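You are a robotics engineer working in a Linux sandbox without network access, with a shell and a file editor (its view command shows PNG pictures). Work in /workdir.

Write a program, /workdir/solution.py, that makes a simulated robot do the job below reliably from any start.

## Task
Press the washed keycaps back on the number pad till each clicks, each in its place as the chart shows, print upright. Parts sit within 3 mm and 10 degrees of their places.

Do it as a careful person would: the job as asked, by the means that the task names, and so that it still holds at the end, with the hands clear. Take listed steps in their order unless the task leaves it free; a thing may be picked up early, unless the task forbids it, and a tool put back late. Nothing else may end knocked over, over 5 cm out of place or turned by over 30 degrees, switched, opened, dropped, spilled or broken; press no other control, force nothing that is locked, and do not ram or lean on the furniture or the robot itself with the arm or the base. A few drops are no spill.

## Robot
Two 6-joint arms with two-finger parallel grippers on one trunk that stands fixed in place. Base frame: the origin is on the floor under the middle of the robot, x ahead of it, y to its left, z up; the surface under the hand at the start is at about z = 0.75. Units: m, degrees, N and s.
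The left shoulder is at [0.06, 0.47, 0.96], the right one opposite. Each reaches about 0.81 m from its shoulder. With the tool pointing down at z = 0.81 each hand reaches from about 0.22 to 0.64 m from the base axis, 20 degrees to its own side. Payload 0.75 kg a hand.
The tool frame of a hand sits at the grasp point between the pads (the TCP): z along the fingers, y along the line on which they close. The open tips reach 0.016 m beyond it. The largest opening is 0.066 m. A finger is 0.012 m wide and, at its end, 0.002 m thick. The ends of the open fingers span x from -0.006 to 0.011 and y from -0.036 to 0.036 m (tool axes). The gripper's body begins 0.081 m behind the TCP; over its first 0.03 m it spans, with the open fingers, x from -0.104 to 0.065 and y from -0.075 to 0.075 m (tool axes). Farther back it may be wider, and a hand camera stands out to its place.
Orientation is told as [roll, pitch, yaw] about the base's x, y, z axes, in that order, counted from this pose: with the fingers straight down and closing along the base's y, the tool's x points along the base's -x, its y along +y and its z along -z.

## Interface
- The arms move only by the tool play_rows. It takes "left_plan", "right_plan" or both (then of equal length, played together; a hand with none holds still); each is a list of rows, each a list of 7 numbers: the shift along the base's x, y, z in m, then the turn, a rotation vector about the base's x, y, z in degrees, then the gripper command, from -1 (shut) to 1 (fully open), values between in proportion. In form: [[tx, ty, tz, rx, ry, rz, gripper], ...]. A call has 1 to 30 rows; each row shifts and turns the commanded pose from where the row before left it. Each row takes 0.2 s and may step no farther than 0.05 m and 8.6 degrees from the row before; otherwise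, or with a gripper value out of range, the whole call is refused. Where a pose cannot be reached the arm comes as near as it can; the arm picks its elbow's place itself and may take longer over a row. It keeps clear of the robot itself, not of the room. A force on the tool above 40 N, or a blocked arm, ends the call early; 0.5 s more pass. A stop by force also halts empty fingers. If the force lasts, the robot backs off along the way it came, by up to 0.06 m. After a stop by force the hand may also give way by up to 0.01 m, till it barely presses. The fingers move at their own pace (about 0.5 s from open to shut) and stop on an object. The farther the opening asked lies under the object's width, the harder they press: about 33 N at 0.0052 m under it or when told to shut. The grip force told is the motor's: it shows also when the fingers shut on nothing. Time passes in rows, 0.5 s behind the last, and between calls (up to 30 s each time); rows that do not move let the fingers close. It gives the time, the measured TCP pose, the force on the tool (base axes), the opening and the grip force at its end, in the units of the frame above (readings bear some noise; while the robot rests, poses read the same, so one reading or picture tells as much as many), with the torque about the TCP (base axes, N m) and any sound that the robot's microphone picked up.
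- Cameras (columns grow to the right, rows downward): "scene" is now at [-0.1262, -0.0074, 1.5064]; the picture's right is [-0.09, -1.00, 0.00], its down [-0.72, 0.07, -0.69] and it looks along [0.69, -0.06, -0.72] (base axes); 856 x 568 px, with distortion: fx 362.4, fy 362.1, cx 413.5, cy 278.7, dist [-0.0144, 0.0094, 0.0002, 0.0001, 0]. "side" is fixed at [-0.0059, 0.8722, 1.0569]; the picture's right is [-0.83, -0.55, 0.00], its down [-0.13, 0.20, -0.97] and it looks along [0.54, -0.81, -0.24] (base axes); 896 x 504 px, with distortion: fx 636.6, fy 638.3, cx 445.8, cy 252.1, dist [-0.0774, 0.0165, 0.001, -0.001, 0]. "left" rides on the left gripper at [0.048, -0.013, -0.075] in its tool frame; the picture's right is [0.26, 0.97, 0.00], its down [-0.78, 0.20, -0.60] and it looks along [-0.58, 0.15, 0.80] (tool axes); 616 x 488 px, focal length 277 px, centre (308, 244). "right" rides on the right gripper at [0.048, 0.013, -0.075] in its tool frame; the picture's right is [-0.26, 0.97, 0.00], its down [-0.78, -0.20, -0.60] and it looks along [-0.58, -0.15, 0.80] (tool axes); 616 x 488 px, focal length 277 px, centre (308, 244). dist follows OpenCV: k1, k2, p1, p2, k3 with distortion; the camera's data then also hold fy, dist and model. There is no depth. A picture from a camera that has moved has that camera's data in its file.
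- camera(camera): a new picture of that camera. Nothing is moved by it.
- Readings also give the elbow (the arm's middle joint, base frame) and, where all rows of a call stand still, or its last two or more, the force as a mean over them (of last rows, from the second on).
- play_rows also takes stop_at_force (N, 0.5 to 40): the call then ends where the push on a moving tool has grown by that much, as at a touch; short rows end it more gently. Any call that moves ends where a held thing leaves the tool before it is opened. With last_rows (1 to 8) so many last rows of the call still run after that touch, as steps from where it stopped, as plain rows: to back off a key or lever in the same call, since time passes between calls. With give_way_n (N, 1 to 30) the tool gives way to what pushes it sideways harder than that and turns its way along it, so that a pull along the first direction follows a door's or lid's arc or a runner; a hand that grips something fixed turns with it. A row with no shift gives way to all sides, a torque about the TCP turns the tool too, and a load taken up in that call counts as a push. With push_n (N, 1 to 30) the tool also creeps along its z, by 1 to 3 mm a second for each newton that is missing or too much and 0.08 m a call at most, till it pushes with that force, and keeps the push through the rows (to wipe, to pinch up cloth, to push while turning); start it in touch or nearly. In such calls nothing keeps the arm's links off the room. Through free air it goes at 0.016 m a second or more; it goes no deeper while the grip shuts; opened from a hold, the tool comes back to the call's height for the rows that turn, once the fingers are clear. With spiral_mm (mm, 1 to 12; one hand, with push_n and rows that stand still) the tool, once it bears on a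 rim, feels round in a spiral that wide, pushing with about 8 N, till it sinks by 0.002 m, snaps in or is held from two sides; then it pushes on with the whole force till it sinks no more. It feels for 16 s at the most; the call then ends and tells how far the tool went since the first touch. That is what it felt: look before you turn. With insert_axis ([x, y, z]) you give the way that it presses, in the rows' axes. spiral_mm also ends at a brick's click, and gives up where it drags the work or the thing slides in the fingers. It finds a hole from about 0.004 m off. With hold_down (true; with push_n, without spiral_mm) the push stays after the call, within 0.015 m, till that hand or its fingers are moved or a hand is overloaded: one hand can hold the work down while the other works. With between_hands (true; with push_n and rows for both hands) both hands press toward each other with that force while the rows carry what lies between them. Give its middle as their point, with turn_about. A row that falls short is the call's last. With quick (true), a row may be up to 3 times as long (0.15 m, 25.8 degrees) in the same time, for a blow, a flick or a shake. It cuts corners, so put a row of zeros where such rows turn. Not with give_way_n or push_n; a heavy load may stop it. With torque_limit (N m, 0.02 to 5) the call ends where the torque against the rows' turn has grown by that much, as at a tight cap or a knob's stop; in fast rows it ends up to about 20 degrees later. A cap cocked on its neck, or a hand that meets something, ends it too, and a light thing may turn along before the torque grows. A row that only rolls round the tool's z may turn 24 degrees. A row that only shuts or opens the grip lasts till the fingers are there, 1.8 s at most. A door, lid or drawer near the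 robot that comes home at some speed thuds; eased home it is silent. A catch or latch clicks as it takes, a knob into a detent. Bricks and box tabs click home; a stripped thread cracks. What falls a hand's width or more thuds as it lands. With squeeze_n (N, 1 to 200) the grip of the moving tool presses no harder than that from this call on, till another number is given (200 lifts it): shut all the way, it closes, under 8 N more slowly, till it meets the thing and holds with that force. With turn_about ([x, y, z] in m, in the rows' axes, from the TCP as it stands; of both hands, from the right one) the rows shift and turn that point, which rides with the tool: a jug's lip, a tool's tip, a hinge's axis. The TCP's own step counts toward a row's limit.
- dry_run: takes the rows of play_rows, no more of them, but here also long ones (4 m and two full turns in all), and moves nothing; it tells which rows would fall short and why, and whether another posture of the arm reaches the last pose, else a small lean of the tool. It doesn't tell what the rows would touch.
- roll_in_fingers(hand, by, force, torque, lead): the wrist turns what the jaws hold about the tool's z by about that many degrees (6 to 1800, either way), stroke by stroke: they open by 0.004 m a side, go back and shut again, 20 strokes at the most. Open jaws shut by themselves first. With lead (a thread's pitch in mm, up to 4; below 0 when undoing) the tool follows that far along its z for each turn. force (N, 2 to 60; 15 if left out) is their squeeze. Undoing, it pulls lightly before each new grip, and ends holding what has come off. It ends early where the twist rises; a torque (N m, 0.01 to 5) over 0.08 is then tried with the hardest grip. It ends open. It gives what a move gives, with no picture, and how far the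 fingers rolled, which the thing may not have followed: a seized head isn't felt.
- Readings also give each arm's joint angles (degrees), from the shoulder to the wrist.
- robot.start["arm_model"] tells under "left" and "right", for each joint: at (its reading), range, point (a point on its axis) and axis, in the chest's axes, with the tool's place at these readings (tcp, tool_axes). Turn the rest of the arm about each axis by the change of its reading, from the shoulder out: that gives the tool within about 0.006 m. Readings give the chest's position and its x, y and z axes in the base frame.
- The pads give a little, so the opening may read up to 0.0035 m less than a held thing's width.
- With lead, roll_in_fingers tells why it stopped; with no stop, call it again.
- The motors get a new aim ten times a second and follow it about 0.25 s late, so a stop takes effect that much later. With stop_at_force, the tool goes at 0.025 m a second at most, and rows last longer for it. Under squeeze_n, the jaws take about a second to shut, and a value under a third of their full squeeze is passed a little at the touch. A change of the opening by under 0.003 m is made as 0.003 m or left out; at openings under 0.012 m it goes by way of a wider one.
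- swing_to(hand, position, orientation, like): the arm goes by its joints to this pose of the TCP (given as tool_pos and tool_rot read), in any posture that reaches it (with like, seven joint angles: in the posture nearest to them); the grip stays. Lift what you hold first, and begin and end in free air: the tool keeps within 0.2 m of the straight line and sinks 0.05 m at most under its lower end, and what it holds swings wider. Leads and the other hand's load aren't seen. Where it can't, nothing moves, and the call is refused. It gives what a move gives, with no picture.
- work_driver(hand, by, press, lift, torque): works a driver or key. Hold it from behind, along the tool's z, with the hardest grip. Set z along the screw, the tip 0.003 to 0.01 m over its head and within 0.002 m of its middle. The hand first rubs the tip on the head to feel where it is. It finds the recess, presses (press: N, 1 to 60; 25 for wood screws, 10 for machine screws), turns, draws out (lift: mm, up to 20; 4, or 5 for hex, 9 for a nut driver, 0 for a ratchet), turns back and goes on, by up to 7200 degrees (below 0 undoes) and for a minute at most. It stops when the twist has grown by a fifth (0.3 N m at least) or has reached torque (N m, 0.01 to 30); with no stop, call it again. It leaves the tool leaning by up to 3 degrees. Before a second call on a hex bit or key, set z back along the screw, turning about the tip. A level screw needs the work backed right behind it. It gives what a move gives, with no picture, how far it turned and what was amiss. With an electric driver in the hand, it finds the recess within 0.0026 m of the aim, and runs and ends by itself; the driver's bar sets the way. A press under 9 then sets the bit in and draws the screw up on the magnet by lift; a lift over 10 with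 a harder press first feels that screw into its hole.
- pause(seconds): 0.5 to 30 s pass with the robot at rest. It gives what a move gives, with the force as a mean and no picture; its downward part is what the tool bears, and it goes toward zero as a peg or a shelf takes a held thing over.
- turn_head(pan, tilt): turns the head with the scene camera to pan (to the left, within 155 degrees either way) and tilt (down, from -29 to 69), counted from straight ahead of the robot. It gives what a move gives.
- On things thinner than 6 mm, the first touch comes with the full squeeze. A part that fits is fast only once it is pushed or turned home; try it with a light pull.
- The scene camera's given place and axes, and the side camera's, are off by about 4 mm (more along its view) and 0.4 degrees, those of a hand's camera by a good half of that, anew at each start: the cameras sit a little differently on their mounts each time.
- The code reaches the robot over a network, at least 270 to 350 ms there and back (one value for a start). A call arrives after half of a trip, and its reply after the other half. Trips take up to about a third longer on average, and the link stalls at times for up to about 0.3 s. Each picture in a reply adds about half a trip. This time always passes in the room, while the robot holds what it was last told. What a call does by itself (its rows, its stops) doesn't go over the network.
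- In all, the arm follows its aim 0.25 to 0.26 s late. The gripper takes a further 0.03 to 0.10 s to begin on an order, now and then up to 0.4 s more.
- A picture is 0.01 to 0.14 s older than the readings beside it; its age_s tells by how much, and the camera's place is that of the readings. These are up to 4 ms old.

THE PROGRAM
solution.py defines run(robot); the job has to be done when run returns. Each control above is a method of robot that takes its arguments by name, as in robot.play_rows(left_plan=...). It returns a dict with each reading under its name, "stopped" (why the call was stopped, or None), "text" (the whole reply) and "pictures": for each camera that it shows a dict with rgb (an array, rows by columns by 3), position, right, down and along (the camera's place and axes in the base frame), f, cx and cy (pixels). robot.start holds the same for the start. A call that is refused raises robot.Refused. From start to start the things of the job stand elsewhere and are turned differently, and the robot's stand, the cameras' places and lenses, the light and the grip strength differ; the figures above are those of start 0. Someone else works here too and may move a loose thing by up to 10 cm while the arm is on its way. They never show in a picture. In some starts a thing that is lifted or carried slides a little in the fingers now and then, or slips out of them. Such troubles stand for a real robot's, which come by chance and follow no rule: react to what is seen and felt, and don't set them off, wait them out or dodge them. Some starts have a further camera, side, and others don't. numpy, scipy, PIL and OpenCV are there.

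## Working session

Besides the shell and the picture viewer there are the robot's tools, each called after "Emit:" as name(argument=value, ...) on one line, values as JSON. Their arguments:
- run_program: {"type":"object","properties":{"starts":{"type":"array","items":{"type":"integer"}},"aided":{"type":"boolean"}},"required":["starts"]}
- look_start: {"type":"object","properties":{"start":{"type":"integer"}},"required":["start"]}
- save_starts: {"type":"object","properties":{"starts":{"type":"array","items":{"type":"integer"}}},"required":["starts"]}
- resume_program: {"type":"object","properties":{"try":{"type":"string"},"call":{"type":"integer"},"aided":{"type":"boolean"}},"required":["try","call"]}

Start 0 reads:
time: 0.0
left_tool_pos: [0.3641, 0.2043, 1.0379]
left_tool_rot: [0.6, 0.7, -0.1]
left_contact_force: [-0.4, -0.7, 0.3]
left_moment: [0.0, 0.01, -0.01]
left_opening: 0.066
left_grip_force: 0.1
left_joint angles: [41.1, 9.3, 0.0, 82.5, 0.0, 89.2, 41.0]
left_elbow: [0.141, 0.3998, 1.2472]
right_tool_pos: [0.3361, -0.1071, 1.0263]
right_tool_rot: [-0.8, 0.6, 0.2]
right_contact_force: [0.5, -0.6, 0.2]
right_moment: [0.01, 0.0, -0.01]
right_opening: 0.066
right_grip_force: 0.1
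right_joint angles: [52.8, 20.2, 0.0, 68.9, 0.0, 92.0, 52.5]
right_elbow: [0.1559, -0.3429, 1.221]
chest position: [0.0003, 0.0, 0.9599]
chest axes: [[1.0, 0.0, 0.0], [0.0, 1.0, 0.0], [0.0, 0.0, 1.0]]
head pan, tilt: [-5.2, 46.3]
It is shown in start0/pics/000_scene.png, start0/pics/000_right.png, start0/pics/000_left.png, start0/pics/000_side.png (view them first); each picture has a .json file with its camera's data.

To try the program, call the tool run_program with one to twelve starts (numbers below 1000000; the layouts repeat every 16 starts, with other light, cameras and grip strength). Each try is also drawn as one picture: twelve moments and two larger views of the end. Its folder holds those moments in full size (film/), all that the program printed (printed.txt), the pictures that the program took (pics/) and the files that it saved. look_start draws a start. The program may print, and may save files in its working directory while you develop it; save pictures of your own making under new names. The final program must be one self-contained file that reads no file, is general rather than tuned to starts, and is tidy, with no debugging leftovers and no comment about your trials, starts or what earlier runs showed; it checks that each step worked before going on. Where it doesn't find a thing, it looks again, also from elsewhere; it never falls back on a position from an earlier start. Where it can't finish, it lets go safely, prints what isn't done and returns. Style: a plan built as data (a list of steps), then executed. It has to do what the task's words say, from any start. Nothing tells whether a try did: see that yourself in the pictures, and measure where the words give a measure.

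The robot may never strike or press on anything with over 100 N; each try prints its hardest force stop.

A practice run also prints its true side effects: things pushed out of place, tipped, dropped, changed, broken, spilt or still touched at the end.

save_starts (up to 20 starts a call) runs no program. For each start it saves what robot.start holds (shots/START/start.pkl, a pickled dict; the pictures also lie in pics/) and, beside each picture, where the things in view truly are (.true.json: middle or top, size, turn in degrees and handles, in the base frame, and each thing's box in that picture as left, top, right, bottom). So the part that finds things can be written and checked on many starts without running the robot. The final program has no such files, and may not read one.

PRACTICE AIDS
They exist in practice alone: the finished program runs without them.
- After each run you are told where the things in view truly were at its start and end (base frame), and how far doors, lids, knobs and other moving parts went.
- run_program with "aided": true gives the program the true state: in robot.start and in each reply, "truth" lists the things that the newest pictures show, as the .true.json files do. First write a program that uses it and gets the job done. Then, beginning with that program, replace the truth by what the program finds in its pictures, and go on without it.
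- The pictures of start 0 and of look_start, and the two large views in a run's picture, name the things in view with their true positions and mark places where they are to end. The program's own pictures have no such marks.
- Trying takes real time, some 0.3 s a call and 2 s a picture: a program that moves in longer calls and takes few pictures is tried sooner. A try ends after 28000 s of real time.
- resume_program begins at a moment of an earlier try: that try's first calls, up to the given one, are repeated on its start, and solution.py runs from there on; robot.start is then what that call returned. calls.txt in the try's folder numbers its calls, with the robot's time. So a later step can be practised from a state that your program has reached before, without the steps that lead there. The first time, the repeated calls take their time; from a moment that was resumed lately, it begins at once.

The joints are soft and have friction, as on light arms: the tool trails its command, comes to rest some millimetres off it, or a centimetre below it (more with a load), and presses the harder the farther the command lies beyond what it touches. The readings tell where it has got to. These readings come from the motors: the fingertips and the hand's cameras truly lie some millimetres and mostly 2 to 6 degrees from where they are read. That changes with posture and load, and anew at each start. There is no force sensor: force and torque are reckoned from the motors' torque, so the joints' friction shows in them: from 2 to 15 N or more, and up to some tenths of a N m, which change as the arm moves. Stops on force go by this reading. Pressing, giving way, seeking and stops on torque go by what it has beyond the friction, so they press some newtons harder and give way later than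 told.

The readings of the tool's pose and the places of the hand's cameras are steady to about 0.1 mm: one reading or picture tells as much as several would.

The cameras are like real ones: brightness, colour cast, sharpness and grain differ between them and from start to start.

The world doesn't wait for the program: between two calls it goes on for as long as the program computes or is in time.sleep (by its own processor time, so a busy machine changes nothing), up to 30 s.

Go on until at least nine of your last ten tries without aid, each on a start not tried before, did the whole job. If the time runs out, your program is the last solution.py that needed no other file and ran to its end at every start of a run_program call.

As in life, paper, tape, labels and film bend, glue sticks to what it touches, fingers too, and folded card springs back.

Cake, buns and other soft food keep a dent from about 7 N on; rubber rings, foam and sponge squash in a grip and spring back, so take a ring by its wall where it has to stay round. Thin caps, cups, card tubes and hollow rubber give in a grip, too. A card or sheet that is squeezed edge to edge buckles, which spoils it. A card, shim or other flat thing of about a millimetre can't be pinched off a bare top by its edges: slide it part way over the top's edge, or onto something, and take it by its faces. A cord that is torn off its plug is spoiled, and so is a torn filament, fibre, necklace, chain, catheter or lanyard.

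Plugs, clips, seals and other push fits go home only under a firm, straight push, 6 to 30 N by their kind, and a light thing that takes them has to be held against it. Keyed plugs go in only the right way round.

```bash
cd /workdir; ls -laR . | head -50; cat start0/pics/*.json; nproc; python3 -c "import cv2, scipy, numpy; print(cv2.__version__, scipy.__version__, numpy.__version__)"; pip list 2>/dev/null
```

```text
.:
total 16
drwxr-xr-x  4 agent agent 4096 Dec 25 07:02 .
drwxr-xr-x 22 root  root  4096 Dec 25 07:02 ..
drwxr-xr-x  2 agent agent 4096 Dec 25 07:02 pics
drwxr-xr-x  3 agent agent 4096 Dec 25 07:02 start0

./pics:
total 8
drwxr-xr-x 2 agent agent 4096 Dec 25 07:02 .
drwxr-xr-x 4 agent agent 4096 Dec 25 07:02 ..

./start0:
total 12
drwxr-xr-x 3 agent agent 4096 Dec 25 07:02 .
drwxr-xr-x 4 agent agent 4096 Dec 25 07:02 ..
drwxr-xr-x 2 agent agent 4096 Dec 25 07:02 pics

./start0/pics:
total 2160
drwxr-xr-x 2 agent agent   4096 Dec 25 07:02 .
drwxr-xr-x 3 agent agent   4096 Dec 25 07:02 ..
-rw-r--r-- 1 agent agent    197 Jan  1  1970 000_left.json
-rw-r--r-- 1 agent agent 472239 Jan  1  1970 000_left.png
-rw-r--r-- 1 agent agent    201 Jan  1  1970 000_right.json
-rw-r--r-- 1 agent agent 344225 Jan  1  1970 000_right.png
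-rw-r--r-- 1 agent agent    278 Jan  1  1970 000_scene.json
-rw-r--r-- 1 agent agent 698374 Jan  1  1970 000_scene.png
-rw-r--r-- 1 agent agent    276 Jan  1  1970 000_side.json
-rw-r--r-- 1 agent agent 661410 Jan  1  1970 000_side.png
{"position": [0.3168, 0.1913, 1.1136], "right": [-0.2529, 0.9674, 0.0141], "down": [0.7827, 0.196, 0.5907], "along": [0.5687, 0.1605, -0.8067], "f": 277.3, "cx": 308.0, "cy": 244.0, "age_s": 0.034}{"position": [0.2885, -0.0934, 1.1022], "right": [0.2524, 0.9675, -0.0148], "down": [0.7817, -0.1948, 0.5924], "along": [0.5703, -0.1611, -0.8055], "f": 277.3, "cx": 308.0, "cy": 244.0, "age_s": 0.032}{"position": [-0.1262, -0.0074, 1.5064], "right": [-0.0913, -0.9958, 0.0], "down": [-0.7196, 0.066, -0.6912], "along": [0.6883, -0.0631, -0.7226], "f": 362.4, "cx": 413.5, "cy": 278.7, "fy": 362.1, "dist": [-0.0144, 0.0094, 0.0002, 0.0001, 0], "model": "radial", "age_s": 0.044}{"position": [-0.0059, 0.8722, 1.0569], "right": [-0.8321, -0.5546, 0.0], "down": [-0.1345, 0.2018, -0.9702], "along": [0.5381, -0.8073, -0.2425], "f": 636.6, "cx": 445.8, "cy": 252.1, "fy": 638.3, "dist": [-0.0774, 0.0165, 0.001, -0.001, 0], "model": "radial", "age_s": 0.05}2
4.12.0 1.16.1 2.3.5
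```

View /workdir/start0/pics/000_scene.png

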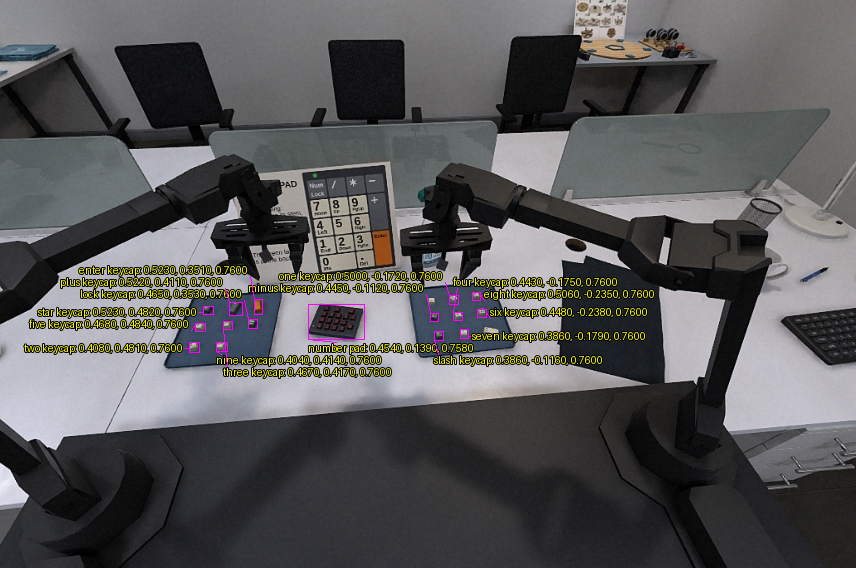

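View /workdir/start0/pics/000_right.png

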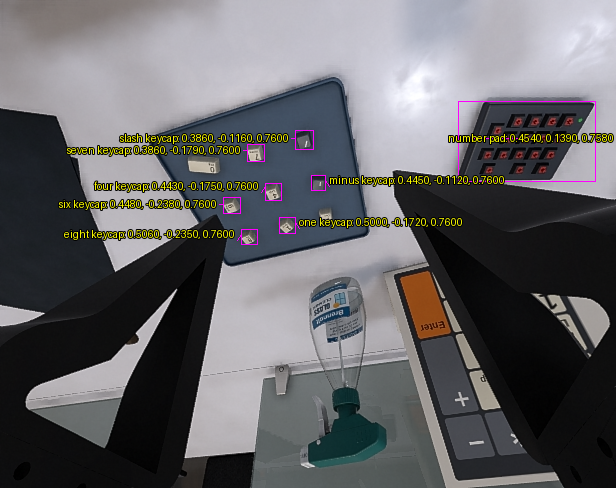

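View /workdir/start0/pics/000_left.png

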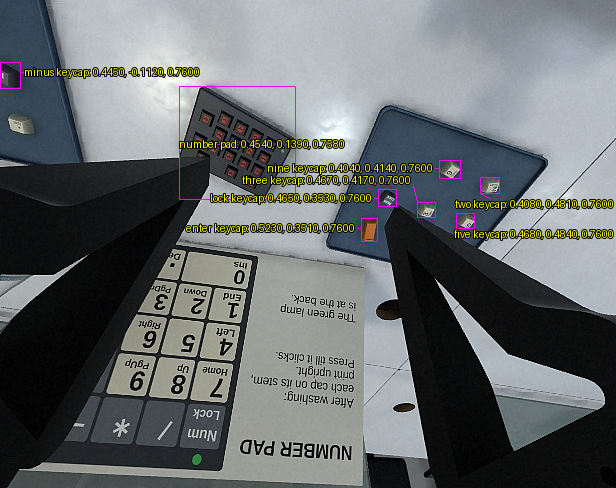

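View /workdir/start0/pics/000_side.png

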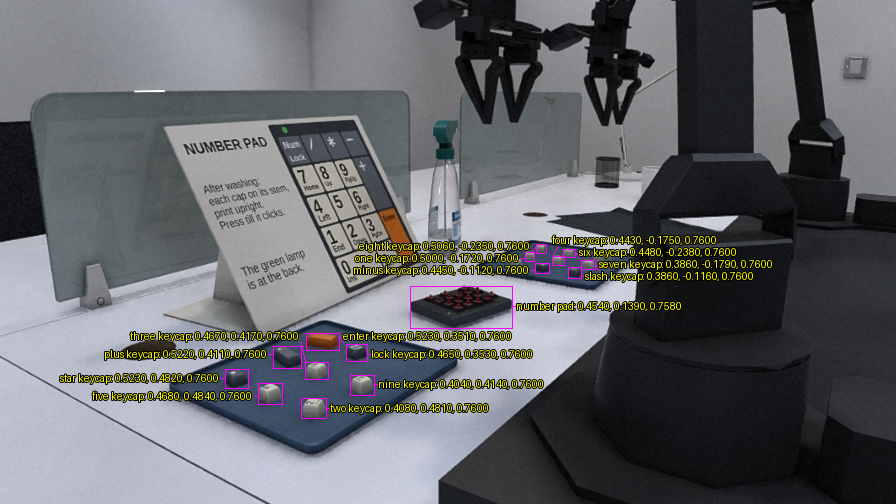

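Emit:
save_starts(starts=[0,1,2,3,4,5,6,7,8,9,10,11,12,13,14,15])

```text
shots/0: start.pkl, pics/000_scene.true.json, pics/000_right.true.json, pics/000_left.true.json, pics/000_side.true.json
shots/1: start.pkl, pics/000_scene.true.json, pics/000_right.true.json, pics/000_left.true.json, pics/000_side.true.json
shots/2: start.pkl, pics/000_scene.true.json, pics/000_right.true.json, pics/000_left.true.json, pics/000_side.true.json
shots/3: start.pkl, pics/000_scene.true.json, pics/000_right.true.json, pics/000_left.true.json, pics/000_side.true.json
shots/4: start.pkl, pics/000_scene.true.json, pics/000_right.true.json, pics/000_left.true.json, pics/000_side.true.json
shots/5: start.pkl, pics/000_scene.true.json, pics/000_right.true.json, pics/000_left.true.json, pics/000_side.true.json
shots/6: start.pkl, pics/000_scene.true.json, pics/000_right.true.json, pics/000_left.true.json, pics/000_side.true.json
shots/7: start.pkl, pics/000_scene.true.json, pics/000_right.true.json, pics/000_left.true.json, pics/000_side.true.json
shots/8: start.pkl, pics/000_scene.true.json, pics/000_right.true.json, pics/000_left.true.json, pics/000_side.true.json
shots/9: start.pkl, pics/000_scene.true.json, pics/000_right.true.json, pics/000_left.true.json, pics/000_side.true.json
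shots/10: start.pkl, pics/000_scene.true.json, pics/000_right.true.json, pics/000_left.true.json, pics/000_side.true.json
shots/11: start.pkl, pics/000_scene.true.json, pics/000_right.true.json, pics/000_left.true.json, pics/000_side.true.json
shots/12: start.pkl, pics/000_scene.true.json, pics/000_right.true.json, pics/000_left.true.json, pics/000_side.true.json
shots/13: start.pkl, pics/000_scene.true.json, pics/000_right.true.json, pics/000_left.true.json, pics/000_side.true.json
shots/14: start.pkl, pics/000_scene.true.json, pics/000_right.true.json, pics/000_left.true.json, pics/000_side.true.json
shots/15: start.pkl, pics/000_scene.true.json, pics/000_right.true.json, pics/000_left.true.json, pics/000_side.true.json
```

```bash
cd /workdir; ls -R shots/0 pics | head -40; cat shots/0/pics/000_scene.true.json; python3 -c "
import pickle
d=pickle.load(open('shots/0/start.pkl','rb'))
for k,v in d.items():
    if k=='pictures':
        for c,p in v.items(): print(c,{a:(b.shape if a=='rgb' else b) for a,b in p.items()})
    else: print(k,repr(v))
"
```

```text
pics:

shots/0:
pics
start.pkl

shots/0/pics:
000_left.json
000_left.png
000_left.true.json
000_right.json
000_right.png
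000_right.true.json
000_scene.json
000_scene.png
000_scene.true.json
000_side.json
000_side.png
000_side.true.json
{"time_s": 0.0, "things": [{"name": "number pad", "centre": [0.454, 0.139, 0.758], "size": [0.092, 0.119, 0.017], "yaw": -14.0, "tilt": 0, "foot_top_z": [0.75, 0.767], "box": [308, 304, 364, 339]}, {"name": "lock keycap", "centre": [0.465, 0.353, 0.76], "size": [0.018, 0.018, 0.012], "yaw": -102.0, "tilt": 0, "foot_top_z": [0.754, 0.766], "box": [248, 319, 257, 328]}, {"name": "slash keycap", "centre": [0.386, -0.116, 0.76], "size": [0.018, 0.018, 0.012], "yaw": -88.0, "tilt": 0, "foot_top_z": [0.754, 0.766], "box": [434, 331, 443, 340]}, {"name": "star keycap", "centre": [0.523, 0.482, 0.76], "size": [0.018, 0.018, 0.012], "yaw": -101.0, "tilt": 0, "foot_top_z": [0.754, 0.766], "box": [203, 306, 213, 314]}, {"name": "minus keycap", "centre": [0.445, -0.112, 0.76], "size": [0.018, 0.018, 0.012], "yaw": -17.0, "tilt": 0, "foot_top_z": [0.754, 0.766], "box": [430, 313, 438, 321]}, {"name": "seven keycap", "centre": [0.386, -0.179, 0.76], "size": [0.018, 0.018, 0.012], "yaw": -97.0, "tilt": 0, "foot_top_z": [0.754, 0.766], "box": [460, 329, 468, 338]}, {"name": "eight keycap", "centre": [0.506, -0.235, 0.76], "size": [0.018, 0.018, 0.012], "yaw": -77.0, "tilt": 0, "foot_top_z": [0.754, 0.766], "box": [472, 292, 480, 300]}, {"name": "nine keycap", "centre": [0.404, 0.414, 0.76], "size": [0.018, 0.018, 0.012], "yaw": 168.0, "tilt": 0, "foot_top_z": [0.754, 0.766], "box": [216, 342, 227, 351]}, {"name": "plus keycap", "centre": [0.522, 0.411, 0.76], "size": [0.018, 0.037, 0.012], "yaw": -104.0, "tilt": 0, "foot_top_z": [0.754, 0.766], "box": [229, 302, 242, 315]}, {"name": "four keycap", "centre": [0.443, -0.175, 0.76], "size": [0.018, 0.018, 0.012], "yaw": -86.0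, "tilt": 0, "foot_top_z": [0.754, 0.766], "box": [453, 312, 462, 320]}, {"name": "five keycap", "centre": [0.468, 0.484, 0.76], "size": [0.018, 0.018, 0.012], "yaw": -96.0, "tilt": 0, "foot_top_z": [0.754, 0.766], "box": [195, 323, 205, 331]}, {"name": "six keycap", "centre": [0.448, -0.238, 0.76], "size": [0.018, 0.018, 0.012], "yaw": 4.0, "tilt": 0, "foot_top_z": [0.754, 0.766], "box": [477, 309, 486, 317]}, {"name": "one keycap", "centre": [0.5, -0.172, 0.76], "size": [0.018, 0.018, 0.012], "yaw": -65.0, "tilt": 0, "foot_top_z": [0.754, 0.766], "box": [449, 295, 458, 304]}, {"name": "two keycap", "centre": [0.408, 0.481, 0.76], "size": [0.018, 0.018, 0.012], "yaw": -68.0, "tilt": 0, "foot_top_z": [0.754, 0.766], "box": [189, 342, 199, 352]}, {"name": "three keycap", "centre": [0.467, 0.417, 0.76], "size": [0.018, 0.018, 0.012], "yaw": -177.0, "tilt": 0, "foot_top_z": [0.754, 0.766], "box": [223, 321, 232, 329]}, {"name": "enter keycap", "centre": [0.523, 0.351, 0.76], "size": [0.018, 0.037, 0.012], "yaw": -75.0, "tilt": 0, "foot_top_z": [0.754, 0.766], "box": [254, 299, 262, 314]}]}stopped None
text 'time: 0.0\nleft_tool_pos: [0.3641, 0.2043, 1.0379]\nleft_tool_rot: [0.6, 0.7, -0.1]\nleft_contact_force: [-0.4, -0.7, 0.3]\nleft_moment: [0.0, 0.01, -0.01]\nleft_opening: 0.066\nleft_grip_force: 0.1\nleft_joint angles: [41.1, 9.3, 0.0, 82.5, 0.0, 89.2, 41.0]\nleft_elbow: [0.141, 0.3998, 1.2472]\nright_tool_pos: [0.3361, -0.1071, 1.0263]\nright_tool_rot: [-0.8, 0.6, 0.2]\nright_contact_force: [0.5, -0.6, 0.2]\nright_moment: [0.01, 0.0, -0.01]\nright_opening: 0.066\nright_grip_force: 0.1\nright_joint angles: [52.8, 20.2, 0.0, 68.9, 0.0, 92.0, 52.5]\nright_elbow: [0.1559, -0.3429, 1.221]\nchest position: [0.0003, 0.0, 0.9599]\nchest axes: [[1.0, 0.0, 0.0], [0.0, 1.0, 0.0],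 [0.0, 0.0, 1.0]]\nhead pan, tilt: [-5.2, 46.3]'
time 0.0
left_tool_pos [0.3641, 0.2043, 1.0379]
left_tool_rot [0.6, 0.7, -0.1]
left_contact_force [-0.4, -0.7, 0.3]
left_moment [0.0, 0.01, -0.01]
left_opening 0.066
left_grip_force 0.1
left_joint angles [41.1, 9.3, 0.0, 82.5, 0.0, 89.2, 41.0]
left_elbow [0.141, 0.3998, 1.2472]
right_tool_pos [0.3361, -0.1071, 1.0263]
right_tool_rot [-0.8, 0.6, 0.2]
right_contact_force [0.5, -0.6, 0.2]
right_moment [0.01, 0.0, -0.01]
right_opening 0.066
right_grip_force 0.1
right_joint angles [52.8, 20.2, 0.0, 68.9, 0.0, 92.0, 52.5]
right_elbow [0.1559, -0.3429, 1.221]
chest position [0.0003, 0.0, 0.9599]
chest axes [[1.0, 0.0, 0.0], [0.0, 1.0, 0.0], [0.0, 0.0, 1.0]]
head pan, tilt [-5.2, 46.3]
scene {'position': array([-0.1262, -0.0074,  1.5064]), 'right': array([-0.0913, -0.9958,  0.    ]), 'down': array([-0.7196,  0.066 , -0.6912]), 'along': array([ 0.6883, -0.0631, -0.7226]), 'f': 362.4, 'cx': 413.5, 'cy': 278.7, 'fy': 362.1, 'dist': array([-0.0144,  0.0094,  0.0002,  0.0001,  0.    ]), 'model': 'radial', 'age_s': 0.044, 'rgb': (568, 856, 3)}
right {'position': array([ 0.2885, -0.0934,  1.1022]), 'right': array([ 0.2524,  0.9675, -0.0148]), 'down': array([ 0.7817, -0.1948,  0.5924]), 'along': array([ 0.5703, -0.1611, -0.8055]), 'f': 277.3, 'cx': 308.0, 'cy': 244.0, 'age_s': 0.032, 'rgb': (488, 616, 3)}
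left {'position': array([0.3168, 0.1913, 1.1136]), 'right': array([-0.2529,  0.9674,  0.0141]), 'down': array([0.7827, 0.196 , 0.5907]), 'along': array([ 0.5687,  0.1605, -0.8067]), 'f': 277.3, 'cx': 308.0, 'cy': 244.0, 'age_s': 0.034, 'rgb': (488, 616, 3)}
side {'position': array([-0.0059,  0.8722,  1.0569]), 'right': array([-0.8321, -0.5546,  0.    ]), 'down': array([-0.1345,  0.2018, -0.9702]), 'along': array([ 0.5381, -0.8073, -0.2425]), 'f': 636.6, 'cx': 445.8, 'cy': 252.1, 'fy': 638.3, 'dist': array([-0.0774,  0.0165,  0.001 , -0.001 ,  0.    ]), 'model': 'radial', 'age_s': 0.05, 'rgb': (504, 896, 3)}
arm_model {'left': {'at': [41.14, 9.25, 0.0, 82.46, 0.01, 89.22, 40.95], 'range': [[-175.0, 175.0], [-104.0, 70.0], [0.0, 0.0], [2.0, 178.0], [-175.0, 175.0], [-105.0, 126.0], [-175.0, 175.0]], 'point': [[0.06, 0.47, -0.0481], [0.06, 0.47, 0.0], [0.06, 0.47, 0.0], [0.1406, 0.3996, 0.2865], [0.2911, 0.2681, 0.2806], [0.3664, 0.2023, 0.2776], [0.3651, 0.2034, 0.1728]], 'axis': [[0.0, 0.0, -1.0], [0.6579, 0.7531, 0.0], [0.0, 0.0, 0.0], [0.6579, 0.7531, 0.0], [-0.7527, 0.6576, 0.0298], [0.6579, 0.7531, -0.0001], [0.0123, -0.0106, 0.9999]], 'slides': [False, False, False, False, False, False, False], 'tcp': [0.364, 0.2044, 0.0779], 'tool_axes': [[-0.9999, 0.0025, 0.0116], [0.0026, 0.9999, 0.0106], [-0.0115, 0.0106, -0.9999]]}, 'right': {'at': [52.76, 20.16, 0.0, 68.88, 0.01, 91.97, 52.48], 'range': [[-175.0, 175.0], [-104.0, 70.0], [0.0, 0.0], [2.0, 178.0], [-175.0, 175.0], [-105.0, 126.0], [-175.0, 175.0]], 'point': [[0.06, -0.47, -0.048], [0.06, -0.47, 0.0], [0.06, -0.47, 0.0], [0.1564, -0.3432, 0.2611], [0.2774, -0.184, 0.2644], [0.3379, -0.1044, 0.2661], [0.3368, -0.1058, 0.1613]], 'axis': [[0.0, 0.0, 1.0], [-0.7961, 0.6052, 0.0], [0.0, 0.0, 0.0], [-0.7961, 0.6052, 0.0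], [0.6051, 0.796, 0.0166], [-0.7961, 0.6052, 0.0001], [-0.0108, -0.0141, -0.9998]], 'slides': [False, False, False, False, False, False, False], 'tcp': [0.3359, -0.1072, 0.0664], 'tool_axes': [[-0.9999, -0.004, 0.0101], [-0.0041, 0.9999, -0.014], [-0.01, -0.0141, -0.9999]]}}
```

```bash
cd /workdir; mkdir -p v; cat > montage.py <<'E'
import pickle, numpy as np, cv2, json,glob
ims=[]
for s in range(16):
    d=pickle.load(open(f'shots/{s}/start.pkl','rb'))
    im=d['pictures']['scene']['rgb']
    print(s, im.shape, list(d['pictures']), d['pictures']['scene']['position'], d['pictures']['scene']['f'], d['head pan, tilt'], d['left_tool_pos'], d['right_tool_pos'], d['pictures']['left']['f'], d['pictures']['left']['rgb'].shape, d['chest position'])
    T={}
    for f in glob.glob(f'shots/{s}/pics/*.true.json'):
        for t in json.load(open(f))['things']: T[t['name']]=t
    print('   ', T.get('number pad'))
    print('   ', [(k.split()[0],*t['centre'],t['yaw'],t['tilt']) for k,t in T.items() if k!='number pad'])
    ims.append(cv2.resize(im,(856,568)))
for k in range(4):
    a=np.vstack([np.hstack(ims[4*k:4*k+2]),np.hstack(ims[4*k+2:4*k+4])])
    cv2.imwrite(f'v/m{k}.png',a[:,:,::-1])
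E
python3 montage.py
```

```text
0 (568, 856, 3) ['scene', 'right', 'left', 'side'] [-0.1262 -0.0074  1.5064] 362.4 [-5.2, 46.3] [0.3641, 0.2043, 1.0379] [0.3361, -0.1071, 1.0263] 277.3 (488, 616, 3) [0.0003, 0.0, 0.9599]
    {'name': 'number pad', 'centre': [0.454, 0.139, 0.758], 'size': [0.092, 0.119, 0.017], 'yaw': -14.0, 'tilt': 0, 'foot_top_z': [0.75, 0.767], 'box': [179, 86, 295, 199]}
    [('lock', 0.465, 0.353, 0.76, -102.0, 0), ('slash', 0.386, -0.116, 0.76, -88.0, 0), ('star', 0.523, 0.482, 0.76, -101.0, 0), ('minus', 0.445, -0.112, 0.76, -17.0, 0), ('seven', 0.386, -0.179, 0.76, -97.0, 0), ('eight', 0.506, -0.235, 0.76, -77.0, 0), ('nine', 0.404, 0.414, 0.76, 168.0, 0), ('plus', 0.522, 0.411, 0.76, -104.0, 0), ('four', 0.443, -0.175, 0.76, -86.0, 0), ('five', 0.468, 0.484, 0.76, -96.0, 0), ('six', 0.448, -0.238, 0.76, 4.0, 0), ('one', 0.5, -0.172, 0.76, -65.0, 0), ('two', 0.408, 0.481, 0.76, -68.0, 0), ('three', 0.467, 0.417, 0.76, -177.0, 0), ('enter', 0.523, 0.351, 0.76, -75.0, 0)]
1 (568, 856, 3) ['scene', 'right', 'left', 'side'] [-0.129  -0.0066  1.5018] 346.3 [-4.9, 49.6] [0.3439, 0.0741, 0.9644] [0.4465, -0.2849, 1.0135] 277.3 (488, 616, 3) [0.0001, -0.0001, 0.9599]
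    {'name': 'number pad', 'centre': [0.455, -0.009, 0.758], 'size': [0.092, 0.119, 0.017], 'yaw': -21.0, 'tilt': 0, 'foot_top_z': [0.75, 0.767], 'box': [166, 135, 282, 256]}
    [('lock', 0.456, 0.274, 0.76, -100.0, 0), ('slash', 0.412, -0.233, 0.76, -100.0, 0), ('star', 0.509, 0.404, 0.76, -99.0, 0), ('minus', 0.47, -0.242, 0.76, -29.0, 0), ('seven', 0.399, -0.294, 0.76, -109.0, 0), ('eight', 0.504, -0.375, 0.76, -89.0, 0), ('nine', 0.392, 0.333, 0.76, 170.0, 0), ('plus', 0.51, 0.333, 0.76, -102.0, 0), ('four', 0.455, -0.303, 0.76, -99.0, 0), ('five', 0.453, 0.405, 0.76, -94.0, 0), ('six', 0.447, -0.365, 0.76, -8.0, 0), ('one', 0.511, -0.312, 0.76, -77.0, 0), ('two', 0.394, 0.4, 0.76, -66.0, 0), ('three', 0.455, 0.338, 0.76, -175.0, 0), ('enter', 0.513, 0.274, 0.76, -73.0, 0)]
2 (568, 856, 3) ['scene', 'right', 'left', 'side'] [-1.3360e-01 -1.3000e-03  1.4953e+00] 350.0 [-1.0, 54.4] [0.3502, 0.2284, 1.082] [0.3294, -0.1254, 1.0016] 277.3 (488, 616, 3) [-0.0, -0.0001, 0.9601]
    {'name': 'number pad', 'centre': [0.444, 0.182, 0.758], 'size': [0.092, 0.119, 0.017], 'yaw': -161.0, 'tilt': 0, 'foot_top_z': [0.75, 0.767], 'box': [211, 109, 303, 177]}
    [('lock', 0.465, 0.353, 0.76, -102.0, 0), ('slash', 0.414, -0.122, 0.76, -90.0, 0), ('star', 0.523, 0.482, 0.76, -101.0, 0), ('minus', 0.473, -0.119, 0.76, -18.0, 0), ('seven', 0.413, -0.185, 0.76, -98.0, 0), ('eight', 0.531, -0.244, 0.76, -78.0, 0), ('nine', 0.404, 0.414, 0.76, 168.0, 0), ('plus', 0.522, 0.411, 0.76, -104.0, 0), ('four', 0.47, -0.182, 0.76, -88.0, 0), ('five', 0.468, 0.484, 0.76, -96.0, 0), ('six', 0.473, -0.245, 0.76, 3.0, 0), ('one', 0.527, -0.181, 0.76, -66.0, 0), ('two', 0.408, 0.481, 0.76, -68.0, 0), ('three', 0.467, 0.417, 0.76, -177.0, 0), ('enter', 0.523, 0.351, 0.76, -75.0, 0)]
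3 (568, 856, 3) ['scene', 'right', 'left', 'side'] [-0.1296  0.02    1.5045] 457.5 [14.5, 47.6] [0.2687, 0.1058, 1.0738] [0.3792, -0.1723, 0.9653] 277.3 (488, 616, 3) [0.0, 0.0001, 0.9601]
    {'name': 'number pad', 'centre': [0.567, 0.15, 0.758], 'size': [0.092, 0.119, 0.017], 'yaw': -53.0, 'tilt': 0, 'foot_top_z': [0.75, 0.767], 'box': [251, 251, 322, 313]}
    [('lock', 0.558, 0.358, 0.76, -101.0, 0), ('slash', 0.516, -0.132, 0.76, -96.0, 0), ('star', 0.613, 0.487, 0.76, -100.0, 0), ('minus', 0.575, -0.136, 0.76, -25.0, 0), ('seven', 0.508, -0.194, 0.76, -105.0, 0), ('eight', 0.618, -0.266, 0.76, -85.0, 0), ('nine', 0.495, 0.418, 0.76, 169.0, 0), ('plus', 0.613, 0.416, 0.76, -103.0, 0), ('four', 0.564, -0.198, 0.76, -94.0, 0), ('five', 0.557, 0.489, 0.76, -95.0, 0), ('six', 0.561, -0.261, 0.76, -4.0, 0), ('one', 0.621, -0.203, 0.76, -73.0, 0), ('two', 0.498, 0.484, 0.76, -67.0, 0), ('three', 0.558, 0.422, 0.76, -176.0, 0), ('enter', 0.615, 0.357, 0.76, -74.0, 0)]
4 (568, 856, 3) ['scene', 'right', 'left', 'side'] [-0.1304  0.0153  1.5017] 356.9 [11.3, 49.7] [0.3654, 0.2004, 1.0217] [0.2856, -0.0392, 1.0445] 277.3 (488, 616, 3) [0.0, -0.0, 0.96]
    {'name': 'number pad', 'centre': [0.539, 0.185, 0.758], 'size': [0.092, 0.119, 0.017], 'yaw': -5.0, 'tilt': 0, 'foot_top_z': [0.75, 0.767], 'box': [207, 197, 305, 274]}
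    [('lock', 0.51, 0.394, 0.76, -98.0, 0), ('slash', 0.445, -0.022, 0.76, -100.0, 0), ('star', 0.561, 0.526, 0.76, -98.0, 0), ('minus', 0.504, -0.03, 0.76, -29.0, 0), ('seven', 0.433, -0.083, 0.76, -109.0, 0), ('eight', 0.538, -0.164, 0.76, -89.0, 0), ('nine', 0.445, 0.452, 0.76, 172.0, 0), ('plus', 0.564, 0.455, 0.76, -101.0, 0), ('four', 0.489, -0.091, 0.76, -98.0, 0), ('five', 0.505, 0.525, 0.76, -92.0, 0), ('six', 0.481, -0.154, 0.76, -8.0, 0), ('one', 0.545, -0.101, 0.76, -77.0, 0), ('two', 0.445, 0.518, 0.76, -65.0, 0), ('three', 0.508, 0.458, 0.76, -173.0, 0), ('enter', 0.568, 0.395, 0.76, -71.0, 0)]
5 (568, 856, 3) ['scene', 'right', 'left', 'side'] [-0.1346 -0.0163  1.4963] 400.1 [-12.6, 53.6] [0.3474, 0.0553, 0.9645] [0.3976, -0.3531, 1.0652] 277.3 (488, 616, 3) [0.0, 0.0, 0.9598]
    {'name': 'number pad', 'centre': [0.439, 0.025, 0.758], 'size': [0.092, 0.119, 0.017], 'yaw': 78.0, 'tilt': 0, 'foot_top_z': [0.75, 0.767], 'box': [196, 120, 317, 250]}
    [('lock', 0.465, 0.203, 0.76, -102.0, 0), ('slash', 0.405, -0.267, 0.76, -90.0, 0), ('star', 0.523, 0.332, 0.76, -101.0, 0), ('minus', 0.464, -0.265, 0.76, -18.0, 0), ('seven', 0.404, -0.33, 0.76, -98.0, 0), ('eight', 0.523, -0.389, 0.76, -78.0, 0), ('nine', 0.404, 0.264, 0.76, 168.0, 0), ('plus', 0.522, 0.261, 0.76, -104.0, 0), ('four', 0.461, -0.327, 0.76, -88.0, 0), ('five', 0.468, 0.334, 0.76, -96.0, 0), ('six', 0.465, -0.391, 0.76, 3.0, 0), ('one', 0.518, -0.326, 0.76, -66.0, 0), ('two', 0.408, 0.331, 0.76, -68.0, 0), ('three', 0.467, 0.267, 0.76, -177.0, 0), ('enter', 0.523, 0.201, 0.76, -75.0, 0)]
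6 (568, 856, 3) ['scene', 'right', 'left', 'side'] [-0.1237  0.0033  1.5101] 403.4 [2.3, 43.6] [0.2722, 0.0978, 1.0698] [0.2619, -0.1217, 1.0742] 277.3 (488, 616, 3) [-0.0002, -0.0, 0.96]
    {'name': 'number pad', 'centre': [0.485, 0.102, 0.758], 'size': [0.092, 0.119, 0.017], 'yaw': 57.0, 'tilt': 0, 'foot_top_z': [0.75, 0.767], 'box': [243, 203, 329, 280]}
    [('lock', 0.5, 0.391, 0.76, -105.0, 0), ('slash', 0.44, -0.125, 0.76, -89.0, 0), ('star', 0.565, 0.517, 0.76, -104.0, 0), ('minus', 0.499, -0.122, 0.76, -17.0, 0), ('seven', 0.44, -0.188, 0.76, -97.0, 0), ('eight', 0.559, -0.245, 0.76, -77.0, 0), ('nine', 0.442, 0.456, 0.76, 165.0, 0), ('plus', 0.56, 0.446, 0.76, -107.0, 0), ('four', 0.496, -0.184, 0.76, -87.0, 0), ('five', 0.509, 0.522, 0.76, -99.0, 0), ('six', 0.501, -0.247, 0.76, 4.0, 0), ('one', 0.553, -0.182, 0.76, -65.0, 0), ('two', 0.449, 0.522, 0.76, -71.0, 0), ('three', 0.505, 0.455, 0.76, -180.0, 0), ('enter', 0.558, 0.386, 0.76, -78.0, 0)]
7 (568, 856, 3) ['scene', 'right', 'left', 'side'] [-0.1393  0.013   1.4903] 345.7 [10.9, 58.5] [0.3151, 0.1581, 1.0592] [0.3331, -0.114, 0.9886] 277.3 (488, 616, 3) [-0.0, 0.0001, 0.9599]
    {'name': 'number pad', 'centre': [0.544, 0.131, 0.758], 'size': [0.092, 0.119, 0.017], 'yaw': 171.0, 'tilt': 0, 'foot_top_z': [0.75, 0.767], 'box': [204, 195, 292, 266]}
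    [('lock', 0.551, 0.345, 0.76, -96.0, 0), ('slash', 0.501, -0.132, 0.76, -85.0, 0), ('star', 0.596, 0.478, 0.76, -95.0, 0), ('minus', 0.56, -0.125, 0.76, -14.0, 0), ('seven', 0.505, -0.194, 0.76, -94.0, 0), ('eight', 0.628, -0.245, 0.76, -74.0, 0), ('nine', 0.483, 0.399, 0.76, 174.0, 0), ('plus', 0.602, 0.408, 0.76, -98.0, 0), ('four', 0.561, -0.188, 0.76, -83.0, 0), ('five', 0.54, 0.475, 0.76, -90.0, 0), ('six', 0.57, -0.25, 0.76, 7.0, 0), ('one', 0.618, -0.182, 0.76, -62.0, 0), ('two', 0.481, 0.466, 0.76, -62.0, 0), ('three', 0.546, 0.408, 0.76, -171.0, 0), ('enter', 0.609, 0.348, 0.76, -69.0, 0)]
8 (568, 856, 3) ['scene', 'right', 'left', 'side'] [-0.1412 -0.0162  1.489 ] 379.1 [-13.8, 59.6] [0.3445, 0.073, 0.9639] [0.3395, -0.2431, 0.998] 277.3 (488, 616, 3) [-0.0, 0.0001, 0.9601]
    {'name': 'number pad', 'centre': [0.432, 0.003, 0.758], 'size': [0.092, 0.119, 0.017], 'yaw': 150.0, 'tilt': 0, 'foot_top_z': [0.75, 0.767], 'box': [156, 100, 297, 234]}
    [('lock', 0.454, 0.202, 0.76, -103.0, 0), ('slash', 0.395, -0.277, 0.76, -100.0, 0), ('star', 0.516, 0.329, 0.76, -103.0, 0), ('minus', 0.454, -0.285, 0.76, -29.0, 0), ('seven', 0.382, -0.339, 0.76, -109.0, 0), ('eight', 0.488, -0.419, 0.76, -89.0, 0), ('nine', 0.394, 0.265, 0.76, 167.0, 0), ('plus', 0.513, 0.258, 0.76, -106.0, 0), ('four', 0.439, -0.346, 0.76, -98.0, 0), ('five', 0.46, 0.333, 0.76, -97.0, 0), ('six', 0.431, -0.409, 0.76, -8.0, 0), ('one', 0.495, -0.356, 0.76, -77.0, 0), ('two', 0.4, 0.331, 0.76, -70.0, 0), ('three', 0.458, 0.266, 0.76, -178.0, 0), ('enter', 0.512, 0.198, 0.76, -76.0, 0)]
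9 (568, 856, 3) ['scene', 'right', 'left', 'side'] [-0.1409  0.0023  1.4873] 459.8 [2.0, 61.0] [0.3513, 0.0193, 0.9633] [0.4451, -0.3854, 0.9931] 277.3 (488, 616, 3) [-0.0, 0.0001, 0.96]
    {'name': 'number pad', 'centre': [0.425, 0.008, 0.758], 'size': [0.092, 0.119, 0.017], 'yaw': 31.0, 'tilt': 0, 'foot_top_z': [0.75, 0.767], 'box': [193, 103, 334, 221]}
    [('lock', 0.465, 0.203, 0.76, -102.0, 0), ('slash', 0.4, -0.283, 0.76, -83.0, 0), ('star', 0.523, 0.332, 0.76, -101.0, 0), ('minus', 0.458, -0.274, 0.76, -12.0, 0), ('seven', 0.406, -0.345, 0.76, -92.0, 0), ('eight', 0.53, -0.391, 0.76, -72.0, 0), ('nine', 0.404, 0.264, 0.76, 168.0, 0), ('plus', 0.522, 0.261, 0.76, -104.0, 0), ('four', 0.462, -0.336, 0.76, -81.0, 0), ('five', 0.468, 0.334, 0.76, -96.0, 0), ('six', 0.472, -0.399, 0.76, 9.0, 0), ('one', 0.518, -0.329, 0.76, -60.0, 0), ('two', 0.408, 0.331, 0.76, -68.0, 0), ('three', 0.467, 0.267, 0.76, -177.0, 0), ('enter', 0.523, 0.201, 0.76, -75.0, 0)]
10 (568, 856, 3) ['scene', 'right', 'left', 'side'] [-0.1211 -0.0024  1.5154] 388.6 [-1.6, 40.0] [0.3564, 0.2176, 1.0101] [0.3266, -0.1333, 1.0124] 277.3 (488, 616, 3) [0.0001, 0.0, 0.9599]
    {'name': 'number pad', 'centre': [0.506, 0.138, 0.758], 'size': [0.092, 0.119, 0.017], 'yaw': 140.0, 'tilt': 0, 'foot_top_z': [0.75, 0.767], 'box': [192, 156, 279, 260]}
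    [('lock', 0.515, 0.403, 0.76, -102.0, 0), ('slash', 0.462, -0.084, 0.76, -98.0, 0), ('star', 0.573, 0.532, 0.76, -101.0, 0), ('minus', 0.52, -0.089, 0.76, -26.0, 0), ('seven', 0.452, -0.145, 0.76, -106.0, 0), ('eight', 0.561, -0.221, 0.76, -86.0, 0), ('nine', 0.454, 0.464, 0.76, 168.0, 0), ('plus', 0.572, 0.461, 0.76, -104.0, 0), ('four', 0.508, -0.151, 0.76, -96.0, 0), ('five', 0.518, 0.534, 0.76, -96.0, 0), ('six', 0.503, -0.214, 0.76, -5.0, 0), ('one', 0.565, -0.158, 0.76, -74.0, 0), ('two', 0.458, 0.531, 0.76, -68.0, 0), ('three', 0.517, 0.467, 0.76, -177.0, 0), ('enter', 0.573, 0.401, 0.76, -75.0, 0)]
11 (568, 856, 3) ['scene', 'right', 'left', 'side'] [-1.4040e-01 -1.3000e-03  1.4878e+00] 417.8 [-1.1, 60.6] [0.349, 0.0473, 1.0036] [0.3704, -0.2618, 1.0237] 277.3 (488, 616, 3) [0.0001, 0.0001, 0.9601]
    {'name': 'number pad', 'centre': [0.489, -0.1, 0.758], 'size': [0.092, 0.119, 0.017], 'yaw': -107.0, 'tilt': 0, 'foot_top_z': [0.75, 0.767], 'box': [127, 121, 195, 153]}
    [('lock', 0.515, 0.253, 0.76, -102.0, 0), ('slash', 0.459, -0.233, 0.76, -90.0, 0), ('star', 0.574, 0.381, 0.76, -101.0, 0), ('minus', 0.518, -0.231, 0.76, -19.0, 0), ('seven', 0.458, -0.295, 0.76, -99.0, 0), ('eight', 0.576, -0.356, 0.76, -78.0, 0), ('nine', 0.454, 0.314, 0.76, 168.0, 0), ('plus', 0.572, 0.31, 0.76, -104.0, 0), ('four', 0.515, -0.293, 0.76, -88.0, 0), ('five', 0.518, 0.384, 0.76, -96.0, 0), ('six', 0.518, -0.356, 0.76, 2.0, 0), ('one', 0.572, -0.293, 0.76, -67.0, 0), ('two', 0.458, 0.381, 0.76, -68.0, 0), ('three', 0.517, 0.317, 0.76, -177.0, 0), ('enter', 0.573, 0.251, 0.76, -75.0, 0)]
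12 (568, 856, 3) ['scene', 'right', 'left', 'side'] [-0.127   0.008   1.5052] 349.4 [5.6, 47.1] [0.3515, 0.0064, 0.9631] [0.4353, -0.3638, 1.0559] 277.3 (488, 616, 3) [-0.0002, -0.0, 0.96]
    {'name': 'number pad', 'centre': [0.487, -0.155, 0.758], 'size': [0.092, 0.119, 0.017], 'yaw': -99.0, 'tilt': 0, 'foot_top_z': [0.75, 0.767], 'box': [75, 128, 157, 163]}
    [('lock', 0.505, 0.192, 0.76, -98.0, 0), ('slash', 0.474, -0.287, 0.76, -89.0, 0), ('star', 0.554, 0.324, 0.76, -97.0, 0), ('minus', 0.533, -0.283, 0.76, -17.0, 0), ('seven', 0.474, -0.349, 0.76, -97.0, 0), ('eight', 0.593, -0.407, 0.76, -77.0, 0), ('nine', 0.439, 0.249, 0.76, 172.0, 0), ('plus', 0.558, 0.253, 0.76, -100.0, 0), ('four', 0.53, -0.346, 0.76, -87.0, 0), ('five', 0.498, 0.323, 0.76, -92.0, 0), ('six', 0.535, -0.409, 0.76, 4.0, 0), ('one', 0.587, -0.344, 0.76, -65.0, 0), ('two', 0.439, 0.316, 0.76, -64.0, 0), ('three', 0.502, 0.256, 0.76, -173.0, 0), ('enter', 0.563, 0.194, 0.76, -71.0, 0)]
13 (568, 856, 3) ['scene', 'right', 'left', 'side'] [-0.1433 -0.0073  1.4855] 350.4 [-6.5, 62.6] [0.3795, 0.1736, 0.9927] [0.3215, -0.1456, 1.0341] 277.3 (488, 616, 3) [0.0001, 0.0001, 0.9599]
    {'name': 'number pad', 'centre': [0.499, 0.157, 0.758], 'size': [0.092, 0.119, 0.017], 'yaw': -170.0, 'tilt': 0, 'foot_top_z': [0.75, 0.767], 'box': [219, 168, 320, 244]}
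    [('lock', 0.507, 0.304, 0.76, -104.0, 0), ('slash', 0.434, -0.167, 0.76, -94.0, 0), ('star', 0.571, 0.43, 0.76, -104.0, 0), ('minus', 0.493, -0.169, 0.76, -23.0, 0), ('seven', 0.428, -0.229, 0.76, -103.0, 0), ('eight', 0.541, -0.298, 0.76, -83.0, 0), ('nine', 0.448, 0.368, 0.76, 166.0, 0), ('plus', 0.567, 0.359, 0.76, -107.0, 0), ('four', 0.484, -0.231, 0.76, -92.0, 0), ('five', 0.515, 0.435, 0.76, -98.0, 0), ('six', 0.483, -0.295, 0.76, -2.0, 0), ('one', 0.541, -0.235, 0.76, -71.0, 0), ('two', 0.456, 0.434, 0.76, -71.0, 0), ('three', 0.512, 0.368, 0.76, -179.0, 0), ('enter', 0.565, 0.299, 0.76, -77.0, 0)]
14 (568, 856, 3) ['scene', 'right', 'left', 'side'] [-0.1279  0.0145  1.5051] 383.9 [10.3, 47.2] [0.2706, 0.1029, 1.0637] [0.3321, -0.1177, 1.036] 277.3 (488, 616, 3) [0.0001, 0.0, 0.96]
    {'name': 'number pad', 'centre': [0.474, 0.14, 0.758], 'size': [0.092, 0.119, 0.017], 'yaw': 12.0, 'tilt': 0, 'foot_top_z': [0.75, 0.767], 'box': [254, 199, 331, 252]}
    [('lock', 0.507, 0.299, 0.76, -100.0, 0), ('slash', 0.45, -0.188, 0.76, -83.0, 0), ('star', 0.562, 0.429, 0.76, -100.0, 0), ('minus', 0.508, -0.179, 0.76, -12.0, 0), ('seven', 0.456, -0.251, 0.76, -92.0, 0), ('eight', 0.581, -0.296, 0.76, -71.0, 0), ('nine', 0.444, 0.359, 0.76, 170.0, 0), ('plus', 0.562, 0.358, 0.76, -103.0, 0), ('four', 0.512, -0.241, 0.76, -81.0, 0), ('five', 0.506, 0.43, 0.76, -94.0, 0), ('six', 0.523, -0.304, 0.76, 9.0, 0), ('one', 0.569, -0.234, 0.76, -60.0, 0), ('two', 0.446, 0.425, 0.76, -67.0, 0), ('three', 0.507, 0.363, 0.76, -175.0, 0), ('enter', 0.565, 0.299, 0.76, -73.0, 0)]
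15 (568, 856, 3) ['scene', 'right', 'left', 'side'] [-0.1196  0.0077  1.5197] 363.5 [5.0, 37.2] [0.3504, 0.2265, 1.0085] [0.3264, -0.1337, 1.0298] 277.3 (488, 616, 3) [-0.0, 0.0001, 0.9599]
    {'name': 'number pad', 'centre': [0.553, 0.203, 0.758], 'size': [0.092, 0.119, 0.017], 'yaw': -98.0, 'tilt': 0, 'foot_top_z': [0.75, 0.767], 'box': [213, 213, 298, 299]}
    [('lock', 0.555, 0.364, 0.76, -100.0, 0), ('slash', 0.476, -0.135, 0.76, -87.0, 0), ('star', 0.61, 0.494, 0.76, -100.0, 0), ('minus', 0.535, -0.13, 0.76, -16.0, 0), ('seven', 0.477, -0.198, 0.76, -96.0, 0), ('eight', 0.598, -0.252, 0.76, -76.0, 0), ('nine', 0.492, 0.424, 0.76, 170.0, 0), ('plus', 0.611, 0.423, 0.76, -103.0, 0), ('four', 0.534, -0.193, 0.76, -85.0, 0), ('five', 0.554, 0.495, 0.76, -94.0, 0), ('six', 0.54, -0.256, 0.76, 5.0, 0), ('one', 0.591, -0.19, 0.76, -64.0, 0), ('two', 0.495, 0.49, 0.76, -67.0, 0), ('three', 0.555, 0.428, 0.76, -175.0, 0), ('enter', 0.613, 0.363, 0.76, -73.0, 0)]
```

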